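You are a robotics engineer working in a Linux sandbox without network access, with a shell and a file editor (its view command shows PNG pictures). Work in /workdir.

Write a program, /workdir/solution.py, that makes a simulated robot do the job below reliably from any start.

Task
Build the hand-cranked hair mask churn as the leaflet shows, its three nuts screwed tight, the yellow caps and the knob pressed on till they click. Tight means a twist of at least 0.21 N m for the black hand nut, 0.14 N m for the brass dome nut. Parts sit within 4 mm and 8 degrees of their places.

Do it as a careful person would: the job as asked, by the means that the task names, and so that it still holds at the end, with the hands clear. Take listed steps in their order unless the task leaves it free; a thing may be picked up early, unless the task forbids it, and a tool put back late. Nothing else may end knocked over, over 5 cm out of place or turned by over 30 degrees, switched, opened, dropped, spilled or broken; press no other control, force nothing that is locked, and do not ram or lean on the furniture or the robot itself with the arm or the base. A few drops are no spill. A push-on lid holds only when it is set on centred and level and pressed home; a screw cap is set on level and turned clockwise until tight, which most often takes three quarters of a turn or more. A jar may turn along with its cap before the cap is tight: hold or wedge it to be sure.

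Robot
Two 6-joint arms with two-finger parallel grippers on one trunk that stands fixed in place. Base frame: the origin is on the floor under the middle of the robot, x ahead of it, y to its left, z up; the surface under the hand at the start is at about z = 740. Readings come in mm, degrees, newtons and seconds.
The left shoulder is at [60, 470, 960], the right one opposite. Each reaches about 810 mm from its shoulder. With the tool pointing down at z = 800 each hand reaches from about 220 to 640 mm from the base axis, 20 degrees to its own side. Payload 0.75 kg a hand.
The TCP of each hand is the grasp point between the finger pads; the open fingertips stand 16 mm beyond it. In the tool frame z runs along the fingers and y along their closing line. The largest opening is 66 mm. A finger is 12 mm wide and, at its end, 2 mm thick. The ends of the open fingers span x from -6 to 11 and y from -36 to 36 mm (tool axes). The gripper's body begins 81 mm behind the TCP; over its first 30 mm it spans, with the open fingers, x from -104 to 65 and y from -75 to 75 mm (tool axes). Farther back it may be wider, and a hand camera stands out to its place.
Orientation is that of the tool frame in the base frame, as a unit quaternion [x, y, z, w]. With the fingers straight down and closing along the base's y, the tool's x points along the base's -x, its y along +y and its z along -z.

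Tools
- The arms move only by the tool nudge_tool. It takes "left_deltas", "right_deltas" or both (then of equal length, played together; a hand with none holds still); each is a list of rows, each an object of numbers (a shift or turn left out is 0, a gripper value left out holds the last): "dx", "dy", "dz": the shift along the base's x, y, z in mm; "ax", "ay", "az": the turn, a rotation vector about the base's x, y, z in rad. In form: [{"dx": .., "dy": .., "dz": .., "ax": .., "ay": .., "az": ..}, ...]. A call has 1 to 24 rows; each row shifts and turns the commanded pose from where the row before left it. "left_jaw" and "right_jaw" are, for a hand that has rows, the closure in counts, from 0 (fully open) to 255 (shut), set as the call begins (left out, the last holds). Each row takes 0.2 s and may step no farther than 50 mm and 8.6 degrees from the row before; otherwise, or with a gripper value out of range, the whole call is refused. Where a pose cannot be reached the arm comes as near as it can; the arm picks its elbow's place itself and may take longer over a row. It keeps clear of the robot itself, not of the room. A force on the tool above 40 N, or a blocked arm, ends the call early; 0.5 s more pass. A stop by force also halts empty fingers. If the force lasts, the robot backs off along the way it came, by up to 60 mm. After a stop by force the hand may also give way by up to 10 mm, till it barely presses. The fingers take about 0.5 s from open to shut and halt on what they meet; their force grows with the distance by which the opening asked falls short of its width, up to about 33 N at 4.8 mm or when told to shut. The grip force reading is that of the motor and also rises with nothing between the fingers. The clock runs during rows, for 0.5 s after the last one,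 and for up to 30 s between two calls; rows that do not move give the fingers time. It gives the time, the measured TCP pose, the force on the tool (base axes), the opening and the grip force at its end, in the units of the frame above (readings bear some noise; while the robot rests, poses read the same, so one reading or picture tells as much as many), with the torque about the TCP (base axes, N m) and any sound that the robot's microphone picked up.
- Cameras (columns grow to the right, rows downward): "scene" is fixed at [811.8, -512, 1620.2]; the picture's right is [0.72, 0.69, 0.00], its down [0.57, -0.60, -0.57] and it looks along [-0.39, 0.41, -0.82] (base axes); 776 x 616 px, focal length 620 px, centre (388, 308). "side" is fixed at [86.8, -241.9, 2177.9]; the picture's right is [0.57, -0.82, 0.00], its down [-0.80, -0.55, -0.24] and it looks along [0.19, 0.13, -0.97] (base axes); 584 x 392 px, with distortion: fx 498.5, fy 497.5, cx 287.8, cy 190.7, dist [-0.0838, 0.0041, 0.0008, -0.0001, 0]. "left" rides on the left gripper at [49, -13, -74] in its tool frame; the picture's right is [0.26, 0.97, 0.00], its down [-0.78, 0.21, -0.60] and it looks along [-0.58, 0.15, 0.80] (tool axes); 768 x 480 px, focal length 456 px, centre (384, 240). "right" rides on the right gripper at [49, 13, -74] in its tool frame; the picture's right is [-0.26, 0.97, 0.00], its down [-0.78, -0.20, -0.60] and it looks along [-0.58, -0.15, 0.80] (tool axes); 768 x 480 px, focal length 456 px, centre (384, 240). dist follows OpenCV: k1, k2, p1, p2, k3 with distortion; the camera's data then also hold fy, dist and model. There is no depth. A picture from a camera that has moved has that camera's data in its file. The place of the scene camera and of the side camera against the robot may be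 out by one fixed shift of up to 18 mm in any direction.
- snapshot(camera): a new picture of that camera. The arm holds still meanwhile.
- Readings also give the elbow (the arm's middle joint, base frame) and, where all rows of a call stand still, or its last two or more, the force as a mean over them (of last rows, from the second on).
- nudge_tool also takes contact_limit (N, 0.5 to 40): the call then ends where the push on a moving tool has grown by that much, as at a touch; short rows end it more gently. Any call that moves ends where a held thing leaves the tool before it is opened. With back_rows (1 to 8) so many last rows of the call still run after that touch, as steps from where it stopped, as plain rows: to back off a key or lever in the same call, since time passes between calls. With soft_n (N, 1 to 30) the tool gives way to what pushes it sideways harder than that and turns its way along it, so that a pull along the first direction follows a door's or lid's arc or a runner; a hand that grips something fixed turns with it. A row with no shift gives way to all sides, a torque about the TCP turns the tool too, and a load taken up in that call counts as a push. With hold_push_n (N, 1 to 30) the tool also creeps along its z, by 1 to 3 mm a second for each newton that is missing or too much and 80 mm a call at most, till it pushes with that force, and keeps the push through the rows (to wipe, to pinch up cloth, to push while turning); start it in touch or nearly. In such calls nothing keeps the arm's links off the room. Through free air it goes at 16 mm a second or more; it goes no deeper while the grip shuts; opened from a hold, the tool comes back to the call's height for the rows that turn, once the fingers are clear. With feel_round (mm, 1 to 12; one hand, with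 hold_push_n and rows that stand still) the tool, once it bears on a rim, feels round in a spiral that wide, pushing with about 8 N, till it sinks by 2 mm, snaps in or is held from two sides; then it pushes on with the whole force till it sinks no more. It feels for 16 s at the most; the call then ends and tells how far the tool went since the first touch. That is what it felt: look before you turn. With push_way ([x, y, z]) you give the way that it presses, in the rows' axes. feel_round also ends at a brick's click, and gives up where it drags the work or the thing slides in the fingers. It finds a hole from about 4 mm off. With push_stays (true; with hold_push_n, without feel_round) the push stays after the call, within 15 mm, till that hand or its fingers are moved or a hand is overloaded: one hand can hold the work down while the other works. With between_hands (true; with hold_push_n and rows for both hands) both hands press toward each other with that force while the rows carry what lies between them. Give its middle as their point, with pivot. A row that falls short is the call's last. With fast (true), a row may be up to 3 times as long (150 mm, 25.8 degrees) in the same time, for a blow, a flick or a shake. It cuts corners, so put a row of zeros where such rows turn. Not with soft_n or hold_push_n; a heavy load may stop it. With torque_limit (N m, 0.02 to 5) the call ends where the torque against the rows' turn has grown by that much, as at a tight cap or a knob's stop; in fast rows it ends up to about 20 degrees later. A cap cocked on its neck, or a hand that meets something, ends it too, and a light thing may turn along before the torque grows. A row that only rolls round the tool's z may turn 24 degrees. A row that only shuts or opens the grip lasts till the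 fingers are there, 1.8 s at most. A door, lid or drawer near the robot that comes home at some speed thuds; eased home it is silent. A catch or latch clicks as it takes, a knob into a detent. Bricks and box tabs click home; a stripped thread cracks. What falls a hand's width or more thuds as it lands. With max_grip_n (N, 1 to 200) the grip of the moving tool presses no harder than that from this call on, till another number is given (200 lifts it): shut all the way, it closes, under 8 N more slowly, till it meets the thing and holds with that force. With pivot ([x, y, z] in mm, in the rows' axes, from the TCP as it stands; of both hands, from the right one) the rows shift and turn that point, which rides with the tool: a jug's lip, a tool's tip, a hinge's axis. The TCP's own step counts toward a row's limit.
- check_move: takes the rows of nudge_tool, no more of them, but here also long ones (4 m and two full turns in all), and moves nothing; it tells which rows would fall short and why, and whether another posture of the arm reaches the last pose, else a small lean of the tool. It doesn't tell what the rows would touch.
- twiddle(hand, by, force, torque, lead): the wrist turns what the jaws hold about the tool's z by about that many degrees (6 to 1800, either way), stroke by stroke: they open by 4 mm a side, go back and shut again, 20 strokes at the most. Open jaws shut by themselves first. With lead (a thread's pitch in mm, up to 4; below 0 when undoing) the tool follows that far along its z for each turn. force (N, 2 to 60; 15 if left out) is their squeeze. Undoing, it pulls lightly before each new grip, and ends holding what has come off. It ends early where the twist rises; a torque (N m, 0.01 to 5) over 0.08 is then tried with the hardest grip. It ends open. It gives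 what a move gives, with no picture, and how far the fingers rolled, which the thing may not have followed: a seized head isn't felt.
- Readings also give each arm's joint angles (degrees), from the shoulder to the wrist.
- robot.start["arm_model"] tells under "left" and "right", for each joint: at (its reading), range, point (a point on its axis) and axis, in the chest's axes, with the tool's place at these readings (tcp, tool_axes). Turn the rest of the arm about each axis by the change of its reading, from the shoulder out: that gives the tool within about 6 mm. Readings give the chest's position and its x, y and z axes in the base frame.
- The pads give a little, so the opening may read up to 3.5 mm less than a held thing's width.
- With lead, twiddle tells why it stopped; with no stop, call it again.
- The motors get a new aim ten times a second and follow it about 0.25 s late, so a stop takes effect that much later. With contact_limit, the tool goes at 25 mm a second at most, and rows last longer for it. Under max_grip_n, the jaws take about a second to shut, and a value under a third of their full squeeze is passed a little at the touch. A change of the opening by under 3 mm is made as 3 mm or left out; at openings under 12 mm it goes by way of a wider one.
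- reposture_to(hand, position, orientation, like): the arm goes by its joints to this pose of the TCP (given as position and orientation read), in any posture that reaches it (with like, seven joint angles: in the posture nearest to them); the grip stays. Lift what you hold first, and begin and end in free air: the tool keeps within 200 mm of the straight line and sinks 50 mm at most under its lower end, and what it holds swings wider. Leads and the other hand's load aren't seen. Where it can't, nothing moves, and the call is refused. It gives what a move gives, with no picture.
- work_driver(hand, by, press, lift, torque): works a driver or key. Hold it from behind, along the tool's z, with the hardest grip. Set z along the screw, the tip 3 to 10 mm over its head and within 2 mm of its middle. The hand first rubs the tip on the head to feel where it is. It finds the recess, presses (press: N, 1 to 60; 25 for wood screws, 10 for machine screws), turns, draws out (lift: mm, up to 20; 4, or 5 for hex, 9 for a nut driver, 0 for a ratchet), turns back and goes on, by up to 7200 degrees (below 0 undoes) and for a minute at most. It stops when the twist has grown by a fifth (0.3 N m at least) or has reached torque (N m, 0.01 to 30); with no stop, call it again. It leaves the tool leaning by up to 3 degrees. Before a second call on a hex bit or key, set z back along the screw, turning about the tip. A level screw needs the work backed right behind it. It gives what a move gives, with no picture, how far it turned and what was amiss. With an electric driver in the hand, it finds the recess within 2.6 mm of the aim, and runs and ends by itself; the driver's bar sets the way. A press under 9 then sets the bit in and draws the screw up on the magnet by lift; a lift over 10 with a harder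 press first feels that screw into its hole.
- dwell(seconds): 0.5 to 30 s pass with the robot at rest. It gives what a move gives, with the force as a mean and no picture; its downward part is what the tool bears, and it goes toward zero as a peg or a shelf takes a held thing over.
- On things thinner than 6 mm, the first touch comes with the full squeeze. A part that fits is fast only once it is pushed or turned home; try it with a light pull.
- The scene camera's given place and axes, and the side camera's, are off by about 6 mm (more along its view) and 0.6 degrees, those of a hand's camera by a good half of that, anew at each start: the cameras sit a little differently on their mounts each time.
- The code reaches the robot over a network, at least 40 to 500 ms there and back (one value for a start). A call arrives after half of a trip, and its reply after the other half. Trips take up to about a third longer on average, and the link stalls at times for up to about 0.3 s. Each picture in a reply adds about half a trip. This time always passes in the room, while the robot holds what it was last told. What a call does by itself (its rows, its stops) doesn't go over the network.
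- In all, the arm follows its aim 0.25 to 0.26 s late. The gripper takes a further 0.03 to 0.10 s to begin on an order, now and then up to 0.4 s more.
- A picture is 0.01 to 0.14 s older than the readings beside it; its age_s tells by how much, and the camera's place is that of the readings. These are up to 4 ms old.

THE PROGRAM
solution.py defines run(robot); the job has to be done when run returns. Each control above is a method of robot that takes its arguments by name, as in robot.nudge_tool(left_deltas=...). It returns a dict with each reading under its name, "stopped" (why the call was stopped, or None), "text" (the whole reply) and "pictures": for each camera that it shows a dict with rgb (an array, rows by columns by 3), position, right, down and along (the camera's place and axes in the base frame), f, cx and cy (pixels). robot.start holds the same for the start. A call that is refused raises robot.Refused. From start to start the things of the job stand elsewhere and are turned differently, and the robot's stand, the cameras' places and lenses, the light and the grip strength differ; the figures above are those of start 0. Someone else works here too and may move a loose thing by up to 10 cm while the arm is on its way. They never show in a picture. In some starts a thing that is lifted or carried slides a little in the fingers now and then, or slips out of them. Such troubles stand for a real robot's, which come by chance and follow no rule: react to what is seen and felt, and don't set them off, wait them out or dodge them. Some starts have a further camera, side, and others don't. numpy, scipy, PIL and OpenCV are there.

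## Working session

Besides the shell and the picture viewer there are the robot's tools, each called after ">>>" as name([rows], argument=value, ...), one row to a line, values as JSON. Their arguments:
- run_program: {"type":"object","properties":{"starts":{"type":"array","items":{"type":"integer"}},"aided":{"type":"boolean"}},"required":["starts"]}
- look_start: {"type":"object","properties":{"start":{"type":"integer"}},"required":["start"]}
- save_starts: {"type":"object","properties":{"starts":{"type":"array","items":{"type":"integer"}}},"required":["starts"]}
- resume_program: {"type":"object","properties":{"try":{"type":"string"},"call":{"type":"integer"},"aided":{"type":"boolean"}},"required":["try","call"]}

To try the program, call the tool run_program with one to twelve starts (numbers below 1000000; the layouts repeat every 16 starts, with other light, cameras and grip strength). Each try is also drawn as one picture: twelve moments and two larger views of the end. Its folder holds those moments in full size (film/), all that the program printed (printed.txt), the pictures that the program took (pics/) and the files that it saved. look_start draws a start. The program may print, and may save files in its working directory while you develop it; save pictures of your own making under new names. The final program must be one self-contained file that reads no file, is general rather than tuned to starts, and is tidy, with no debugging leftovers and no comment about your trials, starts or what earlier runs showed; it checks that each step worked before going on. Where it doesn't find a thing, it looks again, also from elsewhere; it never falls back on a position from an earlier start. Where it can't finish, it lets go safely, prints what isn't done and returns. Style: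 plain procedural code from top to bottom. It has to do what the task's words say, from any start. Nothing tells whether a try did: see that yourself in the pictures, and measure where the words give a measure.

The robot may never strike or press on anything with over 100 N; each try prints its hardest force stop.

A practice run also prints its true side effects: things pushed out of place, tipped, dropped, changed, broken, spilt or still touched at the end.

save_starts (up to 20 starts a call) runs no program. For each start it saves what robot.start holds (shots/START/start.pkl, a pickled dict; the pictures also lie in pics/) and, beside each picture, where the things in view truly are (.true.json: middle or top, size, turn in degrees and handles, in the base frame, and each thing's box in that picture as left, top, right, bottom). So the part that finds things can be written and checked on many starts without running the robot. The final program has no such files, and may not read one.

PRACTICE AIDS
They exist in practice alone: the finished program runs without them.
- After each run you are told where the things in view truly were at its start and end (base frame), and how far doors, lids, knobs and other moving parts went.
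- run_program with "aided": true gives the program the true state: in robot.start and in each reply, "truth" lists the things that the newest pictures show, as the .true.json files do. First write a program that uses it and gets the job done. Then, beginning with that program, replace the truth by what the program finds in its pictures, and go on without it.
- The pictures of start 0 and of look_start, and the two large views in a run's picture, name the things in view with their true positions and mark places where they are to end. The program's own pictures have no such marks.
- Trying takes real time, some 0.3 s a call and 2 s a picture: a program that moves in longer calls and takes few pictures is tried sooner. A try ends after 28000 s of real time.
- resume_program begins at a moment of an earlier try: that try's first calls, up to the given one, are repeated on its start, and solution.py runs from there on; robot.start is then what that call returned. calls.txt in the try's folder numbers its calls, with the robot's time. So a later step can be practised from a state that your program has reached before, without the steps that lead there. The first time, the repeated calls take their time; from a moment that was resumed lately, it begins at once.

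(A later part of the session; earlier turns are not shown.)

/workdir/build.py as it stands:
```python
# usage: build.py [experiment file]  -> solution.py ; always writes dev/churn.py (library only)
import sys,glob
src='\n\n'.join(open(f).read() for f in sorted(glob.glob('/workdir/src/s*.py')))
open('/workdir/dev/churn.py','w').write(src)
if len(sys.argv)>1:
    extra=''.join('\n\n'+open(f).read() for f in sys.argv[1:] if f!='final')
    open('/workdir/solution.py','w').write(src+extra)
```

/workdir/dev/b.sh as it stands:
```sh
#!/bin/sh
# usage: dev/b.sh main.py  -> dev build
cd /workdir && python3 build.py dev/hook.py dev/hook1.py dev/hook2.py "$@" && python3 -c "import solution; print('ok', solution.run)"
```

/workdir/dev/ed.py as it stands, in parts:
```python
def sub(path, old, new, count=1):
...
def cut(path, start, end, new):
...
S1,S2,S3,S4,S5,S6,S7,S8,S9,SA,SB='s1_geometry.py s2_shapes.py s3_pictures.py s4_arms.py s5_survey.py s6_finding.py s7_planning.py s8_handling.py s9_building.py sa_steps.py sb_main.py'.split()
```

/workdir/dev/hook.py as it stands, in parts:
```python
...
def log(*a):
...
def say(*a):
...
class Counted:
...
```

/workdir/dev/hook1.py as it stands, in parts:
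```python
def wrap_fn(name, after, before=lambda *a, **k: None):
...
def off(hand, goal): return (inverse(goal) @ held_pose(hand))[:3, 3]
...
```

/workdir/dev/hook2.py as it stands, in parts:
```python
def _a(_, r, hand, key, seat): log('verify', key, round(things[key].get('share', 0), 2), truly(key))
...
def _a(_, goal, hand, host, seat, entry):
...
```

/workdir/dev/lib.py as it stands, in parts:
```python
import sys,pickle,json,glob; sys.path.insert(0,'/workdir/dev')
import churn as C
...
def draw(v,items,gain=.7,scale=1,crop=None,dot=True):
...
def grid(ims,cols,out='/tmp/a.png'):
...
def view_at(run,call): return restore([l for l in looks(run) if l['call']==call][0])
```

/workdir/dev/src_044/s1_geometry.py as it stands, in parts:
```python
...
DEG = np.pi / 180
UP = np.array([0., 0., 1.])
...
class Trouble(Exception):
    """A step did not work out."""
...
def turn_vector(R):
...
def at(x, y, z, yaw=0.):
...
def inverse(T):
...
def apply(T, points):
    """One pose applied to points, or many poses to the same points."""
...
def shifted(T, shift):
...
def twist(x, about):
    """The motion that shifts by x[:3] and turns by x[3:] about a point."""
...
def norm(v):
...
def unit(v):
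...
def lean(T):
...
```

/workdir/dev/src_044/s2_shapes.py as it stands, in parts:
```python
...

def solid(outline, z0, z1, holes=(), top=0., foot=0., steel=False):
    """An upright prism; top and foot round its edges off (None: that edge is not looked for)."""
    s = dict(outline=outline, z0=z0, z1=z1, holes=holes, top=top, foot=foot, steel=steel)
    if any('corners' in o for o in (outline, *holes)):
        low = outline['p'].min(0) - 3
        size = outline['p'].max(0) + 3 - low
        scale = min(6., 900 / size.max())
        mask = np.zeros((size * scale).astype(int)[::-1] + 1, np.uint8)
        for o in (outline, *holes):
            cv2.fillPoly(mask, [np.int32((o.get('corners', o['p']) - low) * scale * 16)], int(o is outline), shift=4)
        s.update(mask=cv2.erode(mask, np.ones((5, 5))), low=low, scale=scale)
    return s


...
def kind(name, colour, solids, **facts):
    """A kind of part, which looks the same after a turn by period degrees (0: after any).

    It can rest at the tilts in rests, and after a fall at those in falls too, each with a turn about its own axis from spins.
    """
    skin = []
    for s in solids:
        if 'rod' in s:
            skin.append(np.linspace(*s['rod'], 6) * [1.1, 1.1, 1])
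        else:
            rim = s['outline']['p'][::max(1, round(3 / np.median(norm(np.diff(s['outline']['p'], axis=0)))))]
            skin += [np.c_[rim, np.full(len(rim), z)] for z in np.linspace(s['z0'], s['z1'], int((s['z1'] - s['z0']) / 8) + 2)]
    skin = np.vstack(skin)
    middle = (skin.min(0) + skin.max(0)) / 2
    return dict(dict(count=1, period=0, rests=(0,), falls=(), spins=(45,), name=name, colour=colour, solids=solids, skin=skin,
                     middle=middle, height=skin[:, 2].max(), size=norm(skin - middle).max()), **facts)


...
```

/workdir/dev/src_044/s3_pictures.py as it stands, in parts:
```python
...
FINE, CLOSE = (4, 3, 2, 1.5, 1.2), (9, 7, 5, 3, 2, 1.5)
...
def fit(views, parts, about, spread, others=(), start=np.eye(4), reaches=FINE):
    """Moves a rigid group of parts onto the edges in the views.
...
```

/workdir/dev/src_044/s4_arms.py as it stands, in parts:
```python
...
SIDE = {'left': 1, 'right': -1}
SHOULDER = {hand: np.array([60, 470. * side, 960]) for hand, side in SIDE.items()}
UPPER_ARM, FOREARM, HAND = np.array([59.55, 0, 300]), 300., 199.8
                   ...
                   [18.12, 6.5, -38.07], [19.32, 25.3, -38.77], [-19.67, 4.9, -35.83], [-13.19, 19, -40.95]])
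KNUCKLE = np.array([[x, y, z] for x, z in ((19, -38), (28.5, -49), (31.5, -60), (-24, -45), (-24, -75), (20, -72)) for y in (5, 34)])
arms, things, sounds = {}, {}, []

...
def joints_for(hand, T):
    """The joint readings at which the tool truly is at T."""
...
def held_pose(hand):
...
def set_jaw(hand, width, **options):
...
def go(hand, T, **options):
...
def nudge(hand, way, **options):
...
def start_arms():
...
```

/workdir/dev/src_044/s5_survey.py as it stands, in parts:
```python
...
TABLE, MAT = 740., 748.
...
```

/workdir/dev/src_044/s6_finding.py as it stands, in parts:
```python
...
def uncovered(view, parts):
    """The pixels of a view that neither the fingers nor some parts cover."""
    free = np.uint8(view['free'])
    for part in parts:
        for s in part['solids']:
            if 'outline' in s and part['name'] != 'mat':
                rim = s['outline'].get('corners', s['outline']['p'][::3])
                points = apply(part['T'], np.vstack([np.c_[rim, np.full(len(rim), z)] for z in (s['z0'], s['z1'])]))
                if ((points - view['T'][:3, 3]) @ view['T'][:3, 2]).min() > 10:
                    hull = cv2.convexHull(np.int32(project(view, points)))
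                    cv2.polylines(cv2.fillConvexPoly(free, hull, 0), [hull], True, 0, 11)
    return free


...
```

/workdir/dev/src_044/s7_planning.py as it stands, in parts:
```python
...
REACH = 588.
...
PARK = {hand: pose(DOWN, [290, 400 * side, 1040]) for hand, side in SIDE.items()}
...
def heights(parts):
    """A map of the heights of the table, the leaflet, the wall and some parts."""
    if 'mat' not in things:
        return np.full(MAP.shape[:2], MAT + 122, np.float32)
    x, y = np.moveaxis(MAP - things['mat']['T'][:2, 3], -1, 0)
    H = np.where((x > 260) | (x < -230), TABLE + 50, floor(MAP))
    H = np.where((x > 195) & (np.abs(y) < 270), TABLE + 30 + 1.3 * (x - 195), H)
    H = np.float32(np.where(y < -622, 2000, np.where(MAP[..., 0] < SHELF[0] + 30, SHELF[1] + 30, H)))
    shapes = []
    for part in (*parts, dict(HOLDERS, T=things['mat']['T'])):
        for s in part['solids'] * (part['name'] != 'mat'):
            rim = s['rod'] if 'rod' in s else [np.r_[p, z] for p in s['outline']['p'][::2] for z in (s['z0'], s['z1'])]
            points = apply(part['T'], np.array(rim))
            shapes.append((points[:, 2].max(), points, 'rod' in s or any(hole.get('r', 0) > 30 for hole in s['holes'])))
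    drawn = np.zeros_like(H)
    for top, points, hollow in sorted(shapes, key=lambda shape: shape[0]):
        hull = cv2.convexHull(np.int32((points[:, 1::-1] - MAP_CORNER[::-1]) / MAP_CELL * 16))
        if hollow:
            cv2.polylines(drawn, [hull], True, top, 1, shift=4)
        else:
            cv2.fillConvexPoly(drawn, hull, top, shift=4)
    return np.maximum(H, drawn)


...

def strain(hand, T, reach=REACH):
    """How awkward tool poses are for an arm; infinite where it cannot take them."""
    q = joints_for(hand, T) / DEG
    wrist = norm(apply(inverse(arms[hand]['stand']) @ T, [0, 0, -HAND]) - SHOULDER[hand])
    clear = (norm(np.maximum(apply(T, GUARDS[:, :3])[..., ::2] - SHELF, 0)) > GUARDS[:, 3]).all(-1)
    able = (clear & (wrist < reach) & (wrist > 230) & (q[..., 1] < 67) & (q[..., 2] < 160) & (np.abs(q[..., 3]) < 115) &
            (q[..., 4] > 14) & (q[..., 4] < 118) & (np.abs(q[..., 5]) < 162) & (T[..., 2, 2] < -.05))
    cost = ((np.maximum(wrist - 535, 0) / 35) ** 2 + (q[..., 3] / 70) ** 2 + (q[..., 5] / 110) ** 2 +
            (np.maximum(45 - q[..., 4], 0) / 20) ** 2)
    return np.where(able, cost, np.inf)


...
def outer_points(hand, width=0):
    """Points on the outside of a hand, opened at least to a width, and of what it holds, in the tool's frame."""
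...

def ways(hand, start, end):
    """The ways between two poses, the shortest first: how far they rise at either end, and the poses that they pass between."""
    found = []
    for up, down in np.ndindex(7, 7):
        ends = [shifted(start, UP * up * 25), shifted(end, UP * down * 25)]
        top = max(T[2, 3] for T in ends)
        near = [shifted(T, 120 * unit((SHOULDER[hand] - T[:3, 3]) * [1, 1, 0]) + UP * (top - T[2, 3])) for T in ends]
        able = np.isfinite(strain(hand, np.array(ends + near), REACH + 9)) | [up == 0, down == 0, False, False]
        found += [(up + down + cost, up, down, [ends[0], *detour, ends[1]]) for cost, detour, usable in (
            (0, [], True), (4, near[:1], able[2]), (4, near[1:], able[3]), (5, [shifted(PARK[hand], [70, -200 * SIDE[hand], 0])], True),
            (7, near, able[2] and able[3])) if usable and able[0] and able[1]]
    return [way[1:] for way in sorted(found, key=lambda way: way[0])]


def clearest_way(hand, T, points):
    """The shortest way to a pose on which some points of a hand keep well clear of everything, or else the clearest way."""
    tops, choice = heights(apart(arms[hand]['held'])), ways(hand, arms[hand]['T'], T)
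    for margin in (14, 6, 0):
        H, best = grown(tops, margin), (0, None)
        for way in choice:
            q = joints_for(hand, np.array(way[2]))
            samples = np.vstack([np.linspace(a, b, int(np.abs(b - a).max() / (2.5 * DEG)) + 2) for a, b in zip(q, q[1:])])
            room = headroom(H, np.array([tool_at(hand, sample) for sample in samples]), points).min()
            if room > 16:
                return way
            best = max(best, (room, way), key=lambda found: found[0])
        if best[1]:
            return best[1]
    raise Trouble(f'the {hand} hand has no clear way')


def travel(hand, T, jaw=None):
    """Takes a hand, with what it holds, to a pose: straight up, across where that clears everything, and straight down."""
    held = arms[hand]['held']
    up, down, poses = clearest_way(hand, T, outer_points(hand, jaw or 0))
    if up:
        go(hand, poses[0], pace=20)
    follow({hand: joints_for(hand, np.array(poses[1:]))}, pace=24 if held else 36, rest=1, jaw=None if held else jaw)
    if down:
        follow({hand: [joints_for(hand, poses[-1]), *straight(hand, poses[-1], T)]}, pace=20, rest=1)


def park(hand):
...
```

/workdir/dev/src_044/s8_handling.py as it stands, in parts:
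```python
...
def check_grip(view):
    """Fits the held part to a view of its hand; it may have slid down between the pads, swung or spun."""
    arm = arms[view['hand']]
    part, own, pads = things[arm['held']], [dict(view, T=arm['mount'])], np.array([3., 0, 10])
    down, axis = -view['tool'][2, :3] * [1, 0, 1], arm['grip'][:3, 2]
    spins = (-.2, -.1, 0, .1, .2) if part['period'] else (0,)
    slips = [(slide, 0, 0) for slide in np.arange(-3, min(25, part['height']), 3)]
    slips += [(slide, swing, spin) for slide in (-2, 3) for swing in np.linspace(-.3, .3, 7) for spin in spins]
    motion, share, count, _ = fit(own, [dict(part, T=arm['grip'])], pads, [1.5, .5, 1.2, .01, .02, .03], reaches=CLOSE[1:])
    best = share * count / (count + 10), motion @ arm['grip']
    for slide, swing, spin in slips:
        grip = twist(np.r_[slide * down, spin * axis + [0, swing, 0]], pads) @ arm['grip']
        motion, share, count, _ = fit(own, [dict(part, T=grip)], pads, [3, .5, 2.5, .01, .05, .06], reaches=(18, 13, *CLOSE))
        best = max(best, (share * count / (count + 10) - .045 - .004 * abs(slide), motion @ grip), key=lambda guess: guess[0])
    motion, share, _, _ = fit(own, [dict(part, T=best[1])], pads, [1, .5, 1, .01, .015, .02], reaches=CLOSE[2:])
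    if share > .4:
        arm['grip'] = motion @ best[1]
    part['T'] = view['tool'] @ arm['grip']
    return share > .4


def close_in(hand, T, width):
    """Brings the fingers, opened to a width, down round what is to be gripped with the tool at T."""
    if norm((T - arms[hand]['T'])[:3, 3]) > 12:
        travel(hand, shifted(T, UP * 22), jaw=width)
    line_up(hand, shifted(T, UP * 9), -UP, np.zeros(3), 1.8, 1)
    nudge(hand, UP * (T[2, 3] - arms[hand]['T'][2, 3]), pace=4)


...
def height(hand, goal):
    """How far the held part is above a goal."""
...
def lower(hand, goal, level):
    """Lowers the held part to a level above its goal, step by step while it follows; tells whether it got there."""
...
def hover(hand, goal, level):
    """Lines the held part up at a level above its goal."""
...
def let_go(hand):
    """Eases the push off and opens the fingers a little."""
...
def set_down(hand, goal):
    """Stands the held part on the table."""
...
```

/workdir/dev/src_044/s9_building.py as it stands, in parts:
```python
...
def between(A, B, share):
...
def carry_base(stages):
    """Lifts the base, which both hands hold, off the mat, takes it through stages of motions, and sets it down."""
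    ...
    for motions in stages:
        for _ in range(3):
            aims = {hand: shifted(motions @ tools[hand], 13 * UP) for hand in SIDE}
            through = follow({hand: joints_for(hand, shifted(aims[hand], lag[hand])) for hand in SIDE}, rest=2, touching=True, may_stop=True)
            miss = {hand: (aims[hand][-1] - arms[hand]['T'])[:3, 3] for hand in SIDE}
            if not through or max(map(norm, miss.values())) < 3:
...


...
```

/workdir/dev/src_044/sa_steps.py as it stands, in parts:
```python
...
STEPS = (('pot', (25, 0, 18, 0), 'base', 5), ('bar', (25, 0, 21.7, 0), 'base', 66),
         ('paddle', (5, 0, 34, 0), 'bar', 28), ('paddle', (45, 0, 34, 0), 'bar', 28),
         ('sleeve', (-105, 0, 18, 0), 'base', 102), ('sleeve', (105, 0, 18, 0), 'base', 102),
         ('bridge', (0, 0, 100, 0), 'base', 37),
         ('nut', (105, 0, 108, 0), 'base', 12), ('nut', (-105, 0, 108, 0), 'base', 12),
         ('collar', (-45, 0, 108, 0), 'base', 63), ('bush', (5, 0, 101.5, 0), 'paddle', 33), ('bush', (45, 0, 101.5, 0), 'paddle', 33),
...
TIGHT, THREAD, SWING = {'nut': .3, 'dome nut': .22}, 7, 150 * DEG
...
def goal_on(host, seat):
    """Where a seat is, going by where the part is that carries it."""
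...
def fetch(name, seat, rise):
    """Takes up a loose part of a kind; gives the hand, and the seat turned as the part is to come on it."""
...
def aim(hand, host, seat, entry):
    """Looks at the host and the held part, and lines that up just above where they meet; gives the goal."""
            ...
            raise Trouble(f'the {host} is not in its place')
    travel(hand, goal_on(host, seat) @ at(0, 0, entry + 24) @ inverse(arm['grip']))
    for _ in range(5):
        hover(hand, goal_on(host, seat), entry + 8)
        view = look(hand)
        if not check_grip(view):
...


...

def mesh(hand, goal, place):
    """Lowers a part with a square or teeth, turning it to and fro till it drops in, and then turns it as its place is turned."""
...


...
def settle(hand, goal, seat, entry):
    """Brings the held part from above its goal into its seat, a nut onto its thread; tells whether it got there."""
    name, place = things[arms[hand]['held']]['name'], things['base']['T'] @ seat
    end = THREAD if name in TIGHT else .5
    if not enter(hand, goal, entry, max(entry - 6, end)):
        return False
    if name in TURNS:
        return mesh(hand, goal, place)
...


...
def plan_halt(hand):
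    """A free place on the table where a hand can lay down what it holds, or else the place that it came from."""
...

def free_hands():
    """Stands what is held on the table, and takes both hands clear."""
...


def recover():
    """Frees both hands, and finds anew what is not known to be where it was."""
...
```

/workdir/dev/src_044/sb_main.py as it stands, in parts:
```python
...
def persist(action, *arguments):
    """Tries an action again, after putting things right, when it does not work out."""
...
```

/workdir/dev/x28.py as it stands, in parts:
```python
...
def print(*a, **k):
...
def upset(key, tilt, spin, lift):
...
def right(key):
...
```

```bash
cd /workdir/dev; cat > /tmp/e.py <<'E'
import sys; sys.path.insert(0,'/workdir/dev')
from ed import *
sub(S4,"""KNUCKLE = np.array([[x, y, z] for x, z in ((19, -38), (28.5, -49), (31.5, -60), (-24, -45), (-24, -75), (20, -72)) for y in (5, 34)])""",
"""KNUCKLE = np.array([[x, y, z] for x, z in ((19, -38), (28.5, -49), (31.5, -60), (20, -72), (-31, -75), (-31, -39), (-22, -32))
                    for y in (5, 34)])""")
sub(S7,'''def strain(hand, T, reach=REACH):
    """How awkward tool poses are for an arm; infinite where it cannot take them."""
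    q = joints_for(hand, T) / DEG
    wrist = norm(apply(inverse(arms[hand]['stand']) @ T, [0, 0, -HAND]) - SHOULDER[hand])
''','''def outreach(hand, T):
    """How far an arm's wrist lies from its shoulder at tool poses."""
    return norm(apply(inverse(arms[hand]['stand']) @ T, [0, 0, -HAND]) - SHOULDER[hand])


def strain(hand, T, reach=REACH):
    """How awkward tool poses are for an arm; infinite where it cannot take them."""
    q, wrist = joints_for(hand, T) / DEG, outreach(hand, T)
''')
cut(S7,'def ways(hand, start, end):','def clearest_way','''def drawn_in(hand, T, distance):
    return shifted(T, distance * unit((SHOULDER[hand] - T[:3, 3]) * [1, 1, 0]))


def ways(hand, start, end):
    """The ways between two poses, the shortest first: how far they rise at either end, and the poses that they pass between."""
    found = []
    for up, down in np.ndindex(7, 7):
        excess = (up > 0) * max(outreach(hand, shifted(start, UP * up * 25)) - REACH - 8, 0)
        ends = [drawn_in(hand, shifted(start, UP * up * 25), 1.2 * excess), shifted(end, UP * down * 25)]
        top = max(T[2, 3] for T in ends)
        near = [drawn_in(hand, shifted(T, UP * (top - T[2, 3])), 120) for T in ends]
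        able = np.isfinite(strain(hand, np.array(ends + near), REACH + 9)) | [up == 0, down == 0, False, False]
        found += [(up + down + excess + cost, up, down, [ends[0], *detour, ends[1]]) for cost, detour, usable in (
            (0, [], True), (4, near[:1], able[2]), (4, near[1:], able[3]), (5, [shifted(PARK[hand], [70, -200 * SIDE[hand], 0])], True),
            (7, near, able[2] and able[3])) if usable and able[0] and able[1]]
    return [way[1:] for way in sorted(found, key=lambda way: way[0])]


''')
sub(S7,'"""Takes a hand, with what it holds, to a pose: straight up, across where that clears everything, and straight down."""','"""Takes a hand, with what it holds, to a pose: up, across where that clears everything, and straight down."""')
cut(S8,"    slips = [(slide, 0, 0) for","def close_in",'''    slight = [(slide, 0, 0) for slide in np.arange(-3, min(25, part['height']), 3)]
    slight += [(slide, swing, spin) for slide in (-2, 3) for swing in np.linspace(-.3, .3, 7) for spin in spins]
    wide = [(0, swing, spin) for swing in np.linspace(-.9, .9, 13) for spin in spins]
    motion, share, count, _ = fit(own, [dict(part, T=arm['grip'])], pads, [1.5, .5, 1.2, .01, .02, .03], reaches=CLOSE[1:])
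    best = share * count / (count + 10), motion @ arm['grip']
    for slips, least in ((slight, .4), (wide, .55)):
        for slide, swing, spin in slips:
            grip = twist(np.r_[slide * down, spin * axis + [0, swing, 0]], pads) @ arm['grip']
            motion, share, count, _ = fit(own, [dict(part, T=grip)], pads, [3, .5, 2.5, .01, .05, .06], reaches=(18, 13, *CLOSE))
            best = max(best, (share * count / (count + 10) - .045 - .004 * abs(slide), motion @ grip), key=lambda guess: guess[0])
        motion, share, _, _ = fit(own, [dict(part, T=best[1])], pads, [1, .5, 1, .01, .015, .02], reaches=CLOSE[2:])
        if share > least:
            arm['grip'] = motion @ best[1]
            break
    part['T'] = view['tool'] @ arm['grip']
    return share > least


''')
sub(SA,'''    travel(hand, goal_on(host, seat) @ at(0, 0, entry + 24) @ inverse(arm['grip']))
    for _ in range(5):
        hover(hand, goal_on(host, seat), entry + 8)
''','''    for again in range(5):
        above = goal_on(host, seat) @ at(0, 0, entry + 24) @ inverse(arm['grip'])
        if outreach(hand, above) > REACH + 16:
            raise Trouble(f'the {arm["held"]} has swung too far in the fingers')
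        if not again:
            travel(hand, above)
        hover(hand, goal_on(host, seat), entry + 8)
''')
sub(SA,'''def mesh(hand, goal, place):''','''def dip(hand, goal, rim):
    """Takes the bar past the pot's rim with one end first and draws that end to the wall, which leaves the other the most room."""
    side = np.sign((SHOULDER[hand] - goal[:3, 3]) @ goal[:3, 0])
    for outwards, level, slope in ((-4, 7, 9), (-4, -7, 9), (2.5, -7, 9), (2, -11, 0)):
        tilt = twist(np.array([0, 0, 0, 0, side * slope * DEG, 0]), np.array([48 * side, 0, 0]))
        go(hand, goal @ at(side * outwards, 0, rim + level) @ tilt @ inverse(arms[hand]['grip']), pace=3.5, rest=1, touching=True)


def mesh(hand, goal, place):''')
sub(SA,'''    end = THREAD if name in TIGHT else .5
''','''    end = THREAD if name in TIGHT else .5
    if name == 'bar':
        dip(hand, goal, entry)
''')
cut(SA,'def free_hands():','def recover','''def free_hands(anywhere=False):
    """Stands what is held on the table, or with anywhere on what lies right beneath it, and takes both hands clear."""
    for hand, arm in arms.items():
        if arm['held'] and anywhere:
            lower(hand, shifted(held_pose(hand), UP * (TABLE - held_pose(hand)[2, 3])), 0)
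            let_go(hand)
        elif arm['held']:
            set_down(hand, plan_halt(hand))
        elif arm['width'] < 60:
            set_jaw(hand, min(arm['width'] + 14, 66))
        park(hand)


''')
sub(SB,'''    for _ in range(3):
        try:
            free_hands()
''','''    for attempt in range(4):
        try:
            free_hands(anywhere=attempt > 1)
''')
E
python3 /tmp/e.py; cd ..; python3 build.py; cd dev; cat > t_tmp.py <<'E'
from lib import *
import time
v=view_at('044_start48',301); G=arms['left']['grip']; t=time.time(); print(check_grip(v),time.time()-t, turn_vector((arms['left']['grip']@inverse(G))[:3,:3])/DEG)
ims=[draw(v,[things['bar']])]
g=plan_halt('left'); print(g[:3,3],lean(g)/DEG)
T=shifted(g,25*UP)@inverse(arms['left']['grip']); print(strain('left',T),outreach('left',arms['left']['T']))
w=clearest_way('left',T,outer_points('left')); print(w[0],w[1],[p[:3,3] for p in w[2]],arms['left']['T'][:3,3])
for run,c in (('044_start48',132),('043_start59',1078),('043_start62',1004)):
    v=view_at(run,c); im=draw(v,[]); im[~v['free']]//=2; im[~v['free']]+=np.uint8([60,0,0]); ims.append(im)
grid(ims,2)
E
python3 t_tmp.py
```

```text
True 5.599632978439331 [  0.07 -35.81  -3.86]
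[368. 136. 748.] 0.0
0.40939506848231827 605.853159520889
3 0 [array([436.04,  -3.61, 942.62]), array([ 360.,  200., 1040.]), array([343.32, 124.84, 807.72])] [456.19 -28.99 867.62]
```

View /tmp/a.png

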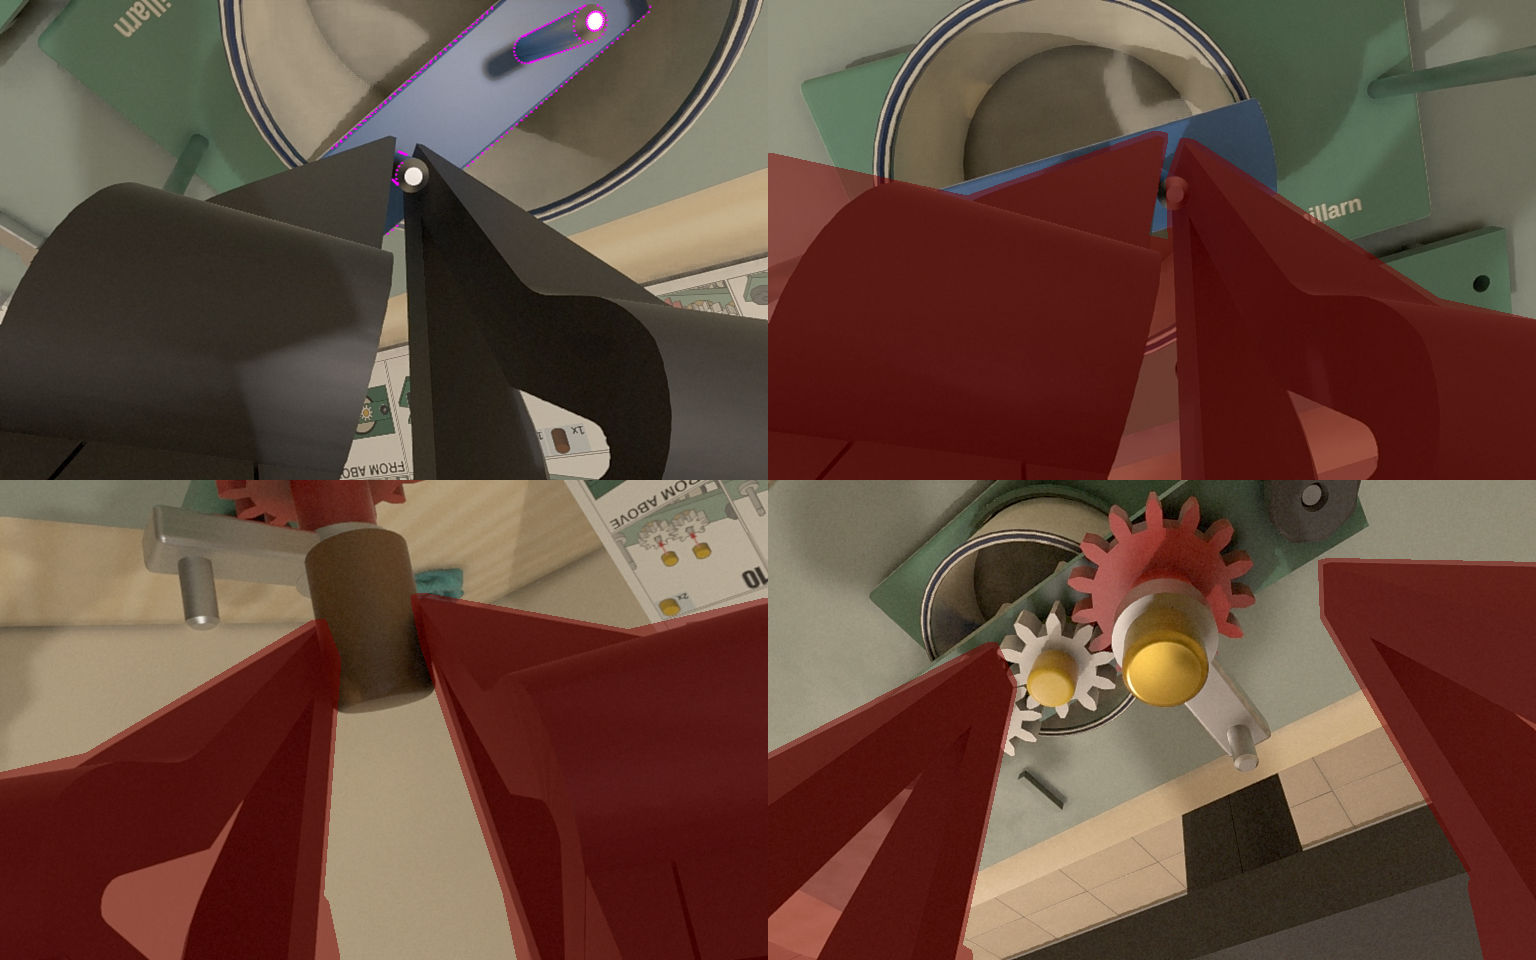

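```bash
cd /workdir; cat dev/x28.py; grep -E "PRINT|found|topple" runs/042_start10/log.txt | cut -c1-160
```

```text
_print = print
def print(*a, **k):
    if 'file' in k: return _print(*a, **k)
    import sys, traceback
    if sys.exc_info()[0] not in (None, Trouble): log('PRINT BUG', traceback.format_exc())
    if not isinstance(a[0], int): log('PRINT', *a); a = (CALLS[0], *a)
    _print(*a)
def upset(key, tilt, spin, lift):
    part = things[key]; best = (np.inf,)
    G, own = grasps(part['name'], np.arange(-70, 71, 5))
    goals = np.array([shifted(spot, lift * UP) for yaw in range(0, 360, 30) for spot in free_spots(part, rot_z(yaw * DEG) @ rot_y(tilt * DEG) @ rot_z(spin * DEG), ['left' if part['T'][1, 3] > 0 else 'right'])])
    H = grown(heights(apart(key)), 4); points = np.vstack([BODY, *finger_corners(CLAW, opening(part['name']))])
    for hand in SIDE:
        c = grip_costs(hand, part['T'] @ G, part, apart(key), 50); able = np.flatnonzero(np.isfinite(c))
        for goal in goals if len(able) else ():
            T = goal @ G[able]; t = c[able] + strain(hand, T) + strain(hand, shifted(T, 30 * UP)); ok = np.flatnonzero(np.isfinite(t))
            if len(ok):
                t[ok] += np.where(np.minimum(headroom(H, T[ok], points), headroom(grown(H, 8), T[ok] @ at(0, 0, -45), points)) > 2, 0, np.inf)
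                best = min(best, (t.min(), hand, G[able[t.argmin()]], goal), key=lambda p: p[0])
    say('upset', key, best[0])
    if best[0] == np.inf: return
    _, hand, grasp, goal = best
    pick(key, hand, grasp); travel(hand, shifted(goal, 20 * UP) @ grasp); go(hand, goal @ grasp, pace=8, rest=1)
    arms[hand]['held'] = None; things[key].update(T=goal, lost=True); set_jaw(hand, opening(part['name']) + 8); go(hand, goal @ grasp @ at(0, 0, -45), pace=8)
def right(key):
    for n in range(3):
        recover()
        if lean(things[key]['T']) < 20 * DEG: say('UPRIGHT', key); return
        say('topple', key, plan_topple(key)[:2]); topple(key)
def run(r):
    global link
    link = Counted(r); start_arms(); survey()
    import os
    for job in (('big gear', 102, 12, 15), ('crank', 72, 90, 22), ('bar', 80, 90, 6)) if int(os.getcwd().split('start')[1]) % 2 else (('nut', 85, 22, 8), ('collar', 88, 0, 3), ('gear', 88, 18, 3), ('crank', 80, 270, 30)):
        try: upset(*job); right(job[0])
        except Exception as e:
            import traceback; say(traceback.format_exc()); recover()
    free_hands()
46 topple collar (inf, None)
46 topple collar (inf, None)
46 topple collar (inf, None)
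62 found gear 0.81 [ 523.9 -328.   754.6] tilt 0 was [ 467.  -325.5  753.7]
88 found crank 0.66 [ 440.1 -253.   761.2] tilt 0 was [ 422.  -244.   795.9]
```

```bash
cd /workdir; python3 - <<'E'
s=open('dev/x28.py').read()
s=s[:s.index('def run(r):')]+'''def _a(_, r, hand, goal, rim): log('dip', off(hand, goal), arms[hand]['force'])
wrap_fn('dip', _a)
def run(r):
    global link
    import os, traceback
    link = Counted(r); start_arms(); persist(survey); persist(centre_base); persist(install, *STEPS[0])
    name, place, host, entry = STEPS[1]
    try:
        hand, seat = fetch(name, at(*place[:3], 0), entry + 25)
        for x, y in ((0, 0), (2.2, 0), (-2.2, 0), (0, 2.5), (0, 0)):
            goal = aim(hand, 'base', seat @ at(x, y, 0), entry)
            say('SETTLE', x, y, settle(hand, goal, seat, entry), off(hand, goal))
            nudge(hand, UP * (entry + 15 - height(hand, goal)), pace=8)
        recover()
    except Exception: say(traceback.format_exc()); recover()
    for job in (('gear', 90, 18, .5), ('nut', 90, 22, .5)) if int(os.getcwd().split('start')[1]) % 2 else (('big gear', 102, 12, 15),):
        try: upset(*job); right(job[0])
        except Exception: say(traceback.format_exc()); recover()
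    free_hands()
'''
open('dev/x29.py','w').write(s)
E
sh dev/b.sh dev/x29.py; cd dev; export OMP_NUM_THREADS=1; (nice python3 t_dry.py 0 15 3 4 7 1 2 6 8 9 10 11 12 13 14 > /tmp/dry_all.txt 2>&1 &); sleep 100; cat /tmp/dry_all.txt
```

```text
ok <function run at 0x7f259fe1c720>
```

```bash
sleep 30; cat /tmp/dry_all.txt; ps aux | grep t_dry | head -3
```

```text
agent     9910  0.0  0.0   4320  2672 ?        S    23:57   0:00 grep t_dry
```

```bash
sleep 45; cat /tmp/dry_all.txt
```

```text
(no output)
```

```bash
sleep 40; cat /tmp/dry_all.txt; which py-spy
```

```text
which: no py-spy in (/usr/local/sbin:/usr/local/bin:/usr/sbin:/usr/bin:/sbin:/bin)
```

```bash
cd /workdir/dev; export OMP_NUM_THREADS=1; cat /tmp/dry_all.txt; timeout -s INT 150 python3 -c "
import sys,cProfile,pstats
sys.argv=['t_dry.py','7']
cProfile.run(open('t_dry.py').read(),'/tmp/prof')
" ; python3 -c "
import pstats; pstats.Stats('/tmp/prof').sort_stats('cumtime').print_stats(25)" | cut -c1-150 | tail -32; cat /tmp/dry_all.txt
```

```text
7 6 [] 144 {'rows': 3487, 'calls': 513, 'strokes': 4} [461,-29,90] pot:L20 bar:L20 pad:L30 pad:L50 sle:L5 sle:R10 sle:L10 [461,71,90] bri:L15 nut:R5 nut:L-0 [457,11,90] nut:R-0 <<claw -9 go<travel<close_views<verify>> col:R15 bus:L20 bus:L15 gea:R-35 gea:R-10 gea:L15 cap:R25 cap:R35 big:R20 cra:R20 GAVE UP

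   Ordered by: cumulative time
   List reduced from 2625 to 25 due to restriction <25>

   ncalls  tottime  percall  cumtime  percall filename:lineno(function)
    404/1    0.013    0.000  149.945  149.945 {built-in method builtins.exec}
       20    0.000    0.000  143.942    7.197 /workdir/dev/churn.py:2179(persist)
       19    0.001    0.000  140.112    7.374 /workdir/dev/churn.py:2126(install)
       19    0.001    0.000  129.004    6.790 /workdir/dev/churn.py:2111(put_on)
     1287   13.745    0.011  109.694    0.085 /workdir/dev/churn.py:1102(heights)
       19    0.001    0.000  101.090    5.321 /workdir/dev/churn.py:1864(fetch)
       19    0.004    0.000   73.431    3.865 /workdir/dev/churn.py:1840(bring_within_reach)
      298    0.232    0.001   63.089    0.212 /workdir/dev/churn.py:1153(grip_costs)
       25    0.001    0.000   60.256    2.410 /workdir/dev/churn.py:1831(plan_step)
    53/31    0.001    0.000   60.253    1.944 /workdir/dev/churn.py:1682(plan_fetch)
       84    0.100    0.001   56.045    0.667 /workdir/dev/churn.py:1180(plan_grip)
      453    0.076    0.000   41.159    0.091 <string>:8(follow_)
      135    0.004    0.000   38.624    0.286 /workdir/dev/churn.py:1240(travel)
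      203    0.018    0.000   31.411    0.155 <string>:76(g)
       21    0.004    0.000   22.767    1.084 <string>:43(pick_)
       21    0.002    0.000   22.764    1.084 /workdir/dev/churn.py:1528(pick)
21147/20759    0.091    0.000   21.012    0.001 {built-in method builtins.sorted}
       42    0.000    0.000   20.903    0.498 /workdir/dev/churn.py:1687(<genexpr>)
       70    0.001    0.000   20.182    0.288 /workdir/dev/churn.py:1313(close_views)
      215    0.002    0.000   19.092    0.089 /workdir/dev/churn.py:584(go)
     1357    8.529    0.006   18.614    0.014 /workdir/dev/churn.py:780(floor)
      135    0.042    0.000   17.808    0.132 /workdir/dev/churn.py:1223(clearest_way)
       18    0.001    0.000   17.065    0.948 /workdir/dev/churn.py:1892(aim)
       68    0.020    0.000   13.585    0.200 /workdir/dev/churn.py:1288(vantage)
```

```bash
cd /workdir/dev; cat /tmp/dry_all.txt; pkill -f t_dry.py; cat > /tmp/e.py <<'E'
import sys; sys.path.insert(0,'/workdir/dev')
from ed import *
cut(S4,"KNUCKLE = np.array(","arms, things, sounds","""KNUCKLE = np.array([[x, y, z] for x, z in ((19, -38), (28.5, -49), (31.5, -60), (20, -72), (-24, -75), (-24, -45)) for y in (5, 34)] +
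                   [[x, y, z] for x, z in ((-23, -31), (-31, -38)) for y in (5, 22)])
""")
sub(S7,"""            rim = s['rod'] if 'rod' in s else [np.r_[p, z] for p in s['outline']['p'][::2] for z in (s['z0'], s['z1'])]
            points = apply(part['T'], np.array(rim))
""","""            points = apply(part['T'], np.array(s['rod']) if 'rod' in s else at_levels(s['outline']['p'][::2], s['z0'], s['z1']))
""")
sub(S6,"""                rim = s['outline'].get('corners', s['outline']['p'][::3])
                points = apply(part['T'], np.vstack([np.c_[rim, np.full(len(rim), z)] for z in (s['z0'], s['z1'])]))
""","""                points = apply(part['T'], at_levels(s['outline'].get('corners', s['outline']['p'][::3]), s['z0'], s['z1']))
""")
sub(S2,"""            skin += [np.c_[rim, np.full(len(rim), z)] for z in np.linspace(s['z0'], s['z1'], int((s['z1'] - s['z0']) / 8) + 2)]
""","""            skin.append(at_levels(rim, *np.linspace(s['z0'], s['z1'], int((s['z1'] - s['z0']) / 8) + 2)))
""")
sub(S2,"def solid(outline","""def at_levels(rim, *levels):
    return np.column_stack([np.tile(rim, (len(levels), 1)), np.repeat(levels, len(rim))])


def solid(outline""")
E
python3 /tmp/e.py; cd ..; sh dev/b.sh dev/x29.py; cd dev; export OMP_NUM_THREADS=1; (timeout -s INT 200 python3 t_dry.py 0 > /tmp/d0.txt 2>&1 &) ; timeout -s INT 200 python3 t_dry.py 7 15; cat /tmp/d0.txt
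```

```text
ok <function run at 0x7f3ee230c5e0>
7 6 [] 52 {'rows': 3714, 'calls': 534, 'strokes': 6} [461,-29,90] pot:L20 bar:L20 pad:L30 pad:L50 sle:L5 sle:R10 sle:L10 bri:L35 nut:R-0 nut:L-0 nut:R-0 col:R30 bus:L30 bus:L20 gea:R15 gea:R20 cap:R20 cap:R30 big:R15 cra:R10 [457,-73,90] dom:R35 dom:R-0 kno:R50
15 15 [] 75 {'rows': 3957, 'calls': 580, 'strokes': 12} [458,-26,80] pot:L15 bar:L-10 bar:L20 pad:L25 pad:L20 sle:L-0 sle:R10 sle:L10 bri:R15 [450,-18,90] nut:R-0 nut:L-0 nut:R-0 col:R10 bus:L25 bus:L-100 bus:L50 gea:R15 gea:R20 cap:R20 cap:R30 big:R15 cra:R15 [450,-63,90] dom:R-0 kno:R35
```

```bash
cd /workdir; ls; ls dev; cat /tmp/d0.txt; ps aux | grep python | head; wc -l src/*.py
```

```text
build.py
dev
pics
runs
shots
solution.py
src
start0
__pycache__
b.sh
cal1.py
cal2.py
camu.py
churn.py
d_base.py
d_bridge.py
d_nut.py
d_nut2.py
d_small.py
dims.py
ed.py
ex.py
fing.py
hook.py
hook1.py
hook2.py
kin.py
l.sh
lib.py
models.py
old_trim.txt
plot.py
r.sh
s.sh
sheet.py
shs.py
src_031
src_033
src_034
src_041
src_044
t_axis.py
t_bar.py
t_cal.py
t_col.py
t_dry.py
t_fall.py
t_find.py
t_flip.py
t_foul.py
t_fric.py
t_grip.py
t_k.py
t_map.py
t_mat.py
t_meas.py
t_mount.py
t_plan.py
t_plan2.py
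t_ratio.py
t_reg.py
t_rep.py
t_rest.py
t_sag.py
t_servo.py
t_slide.py
t_stat.py
t_stop.py
t_tmp.py
t_tmp2.py
t_tmp3.py
t_vant.py
v.py
vis.py
x10.py
x11.py
x12.py
x13.py
x14.py
x15.py
x16.py
x17.py
x20.py
x21.py
x22.py
x23.py
x24.py
x25.py
x26.py
x27.py
x28.py
x29.py
xlib.py
xput.py
agent     9991  0.0  0.0   7696  3056 ?        S    00:01   0:00 timeout -s INT 200 python3 t_dry.py 0
agent    10016  0.0  0.0   3748  2288 ?        R    00:04   0:00 grep python
    96 src/s1_geometry.py
   127 src/s2_shapes.py
   199 src/s3_pictures.py
   269 src/s4_arms.py
    46 src/s5_survey.py
   284 src/s6_finding.py
   286 src/s7_planning.py
   374 src/s8_handling.py
   102 src/s9_building.py
   372 src/sa_steps.py
    39 src/sb_main.py
  2194 total
```

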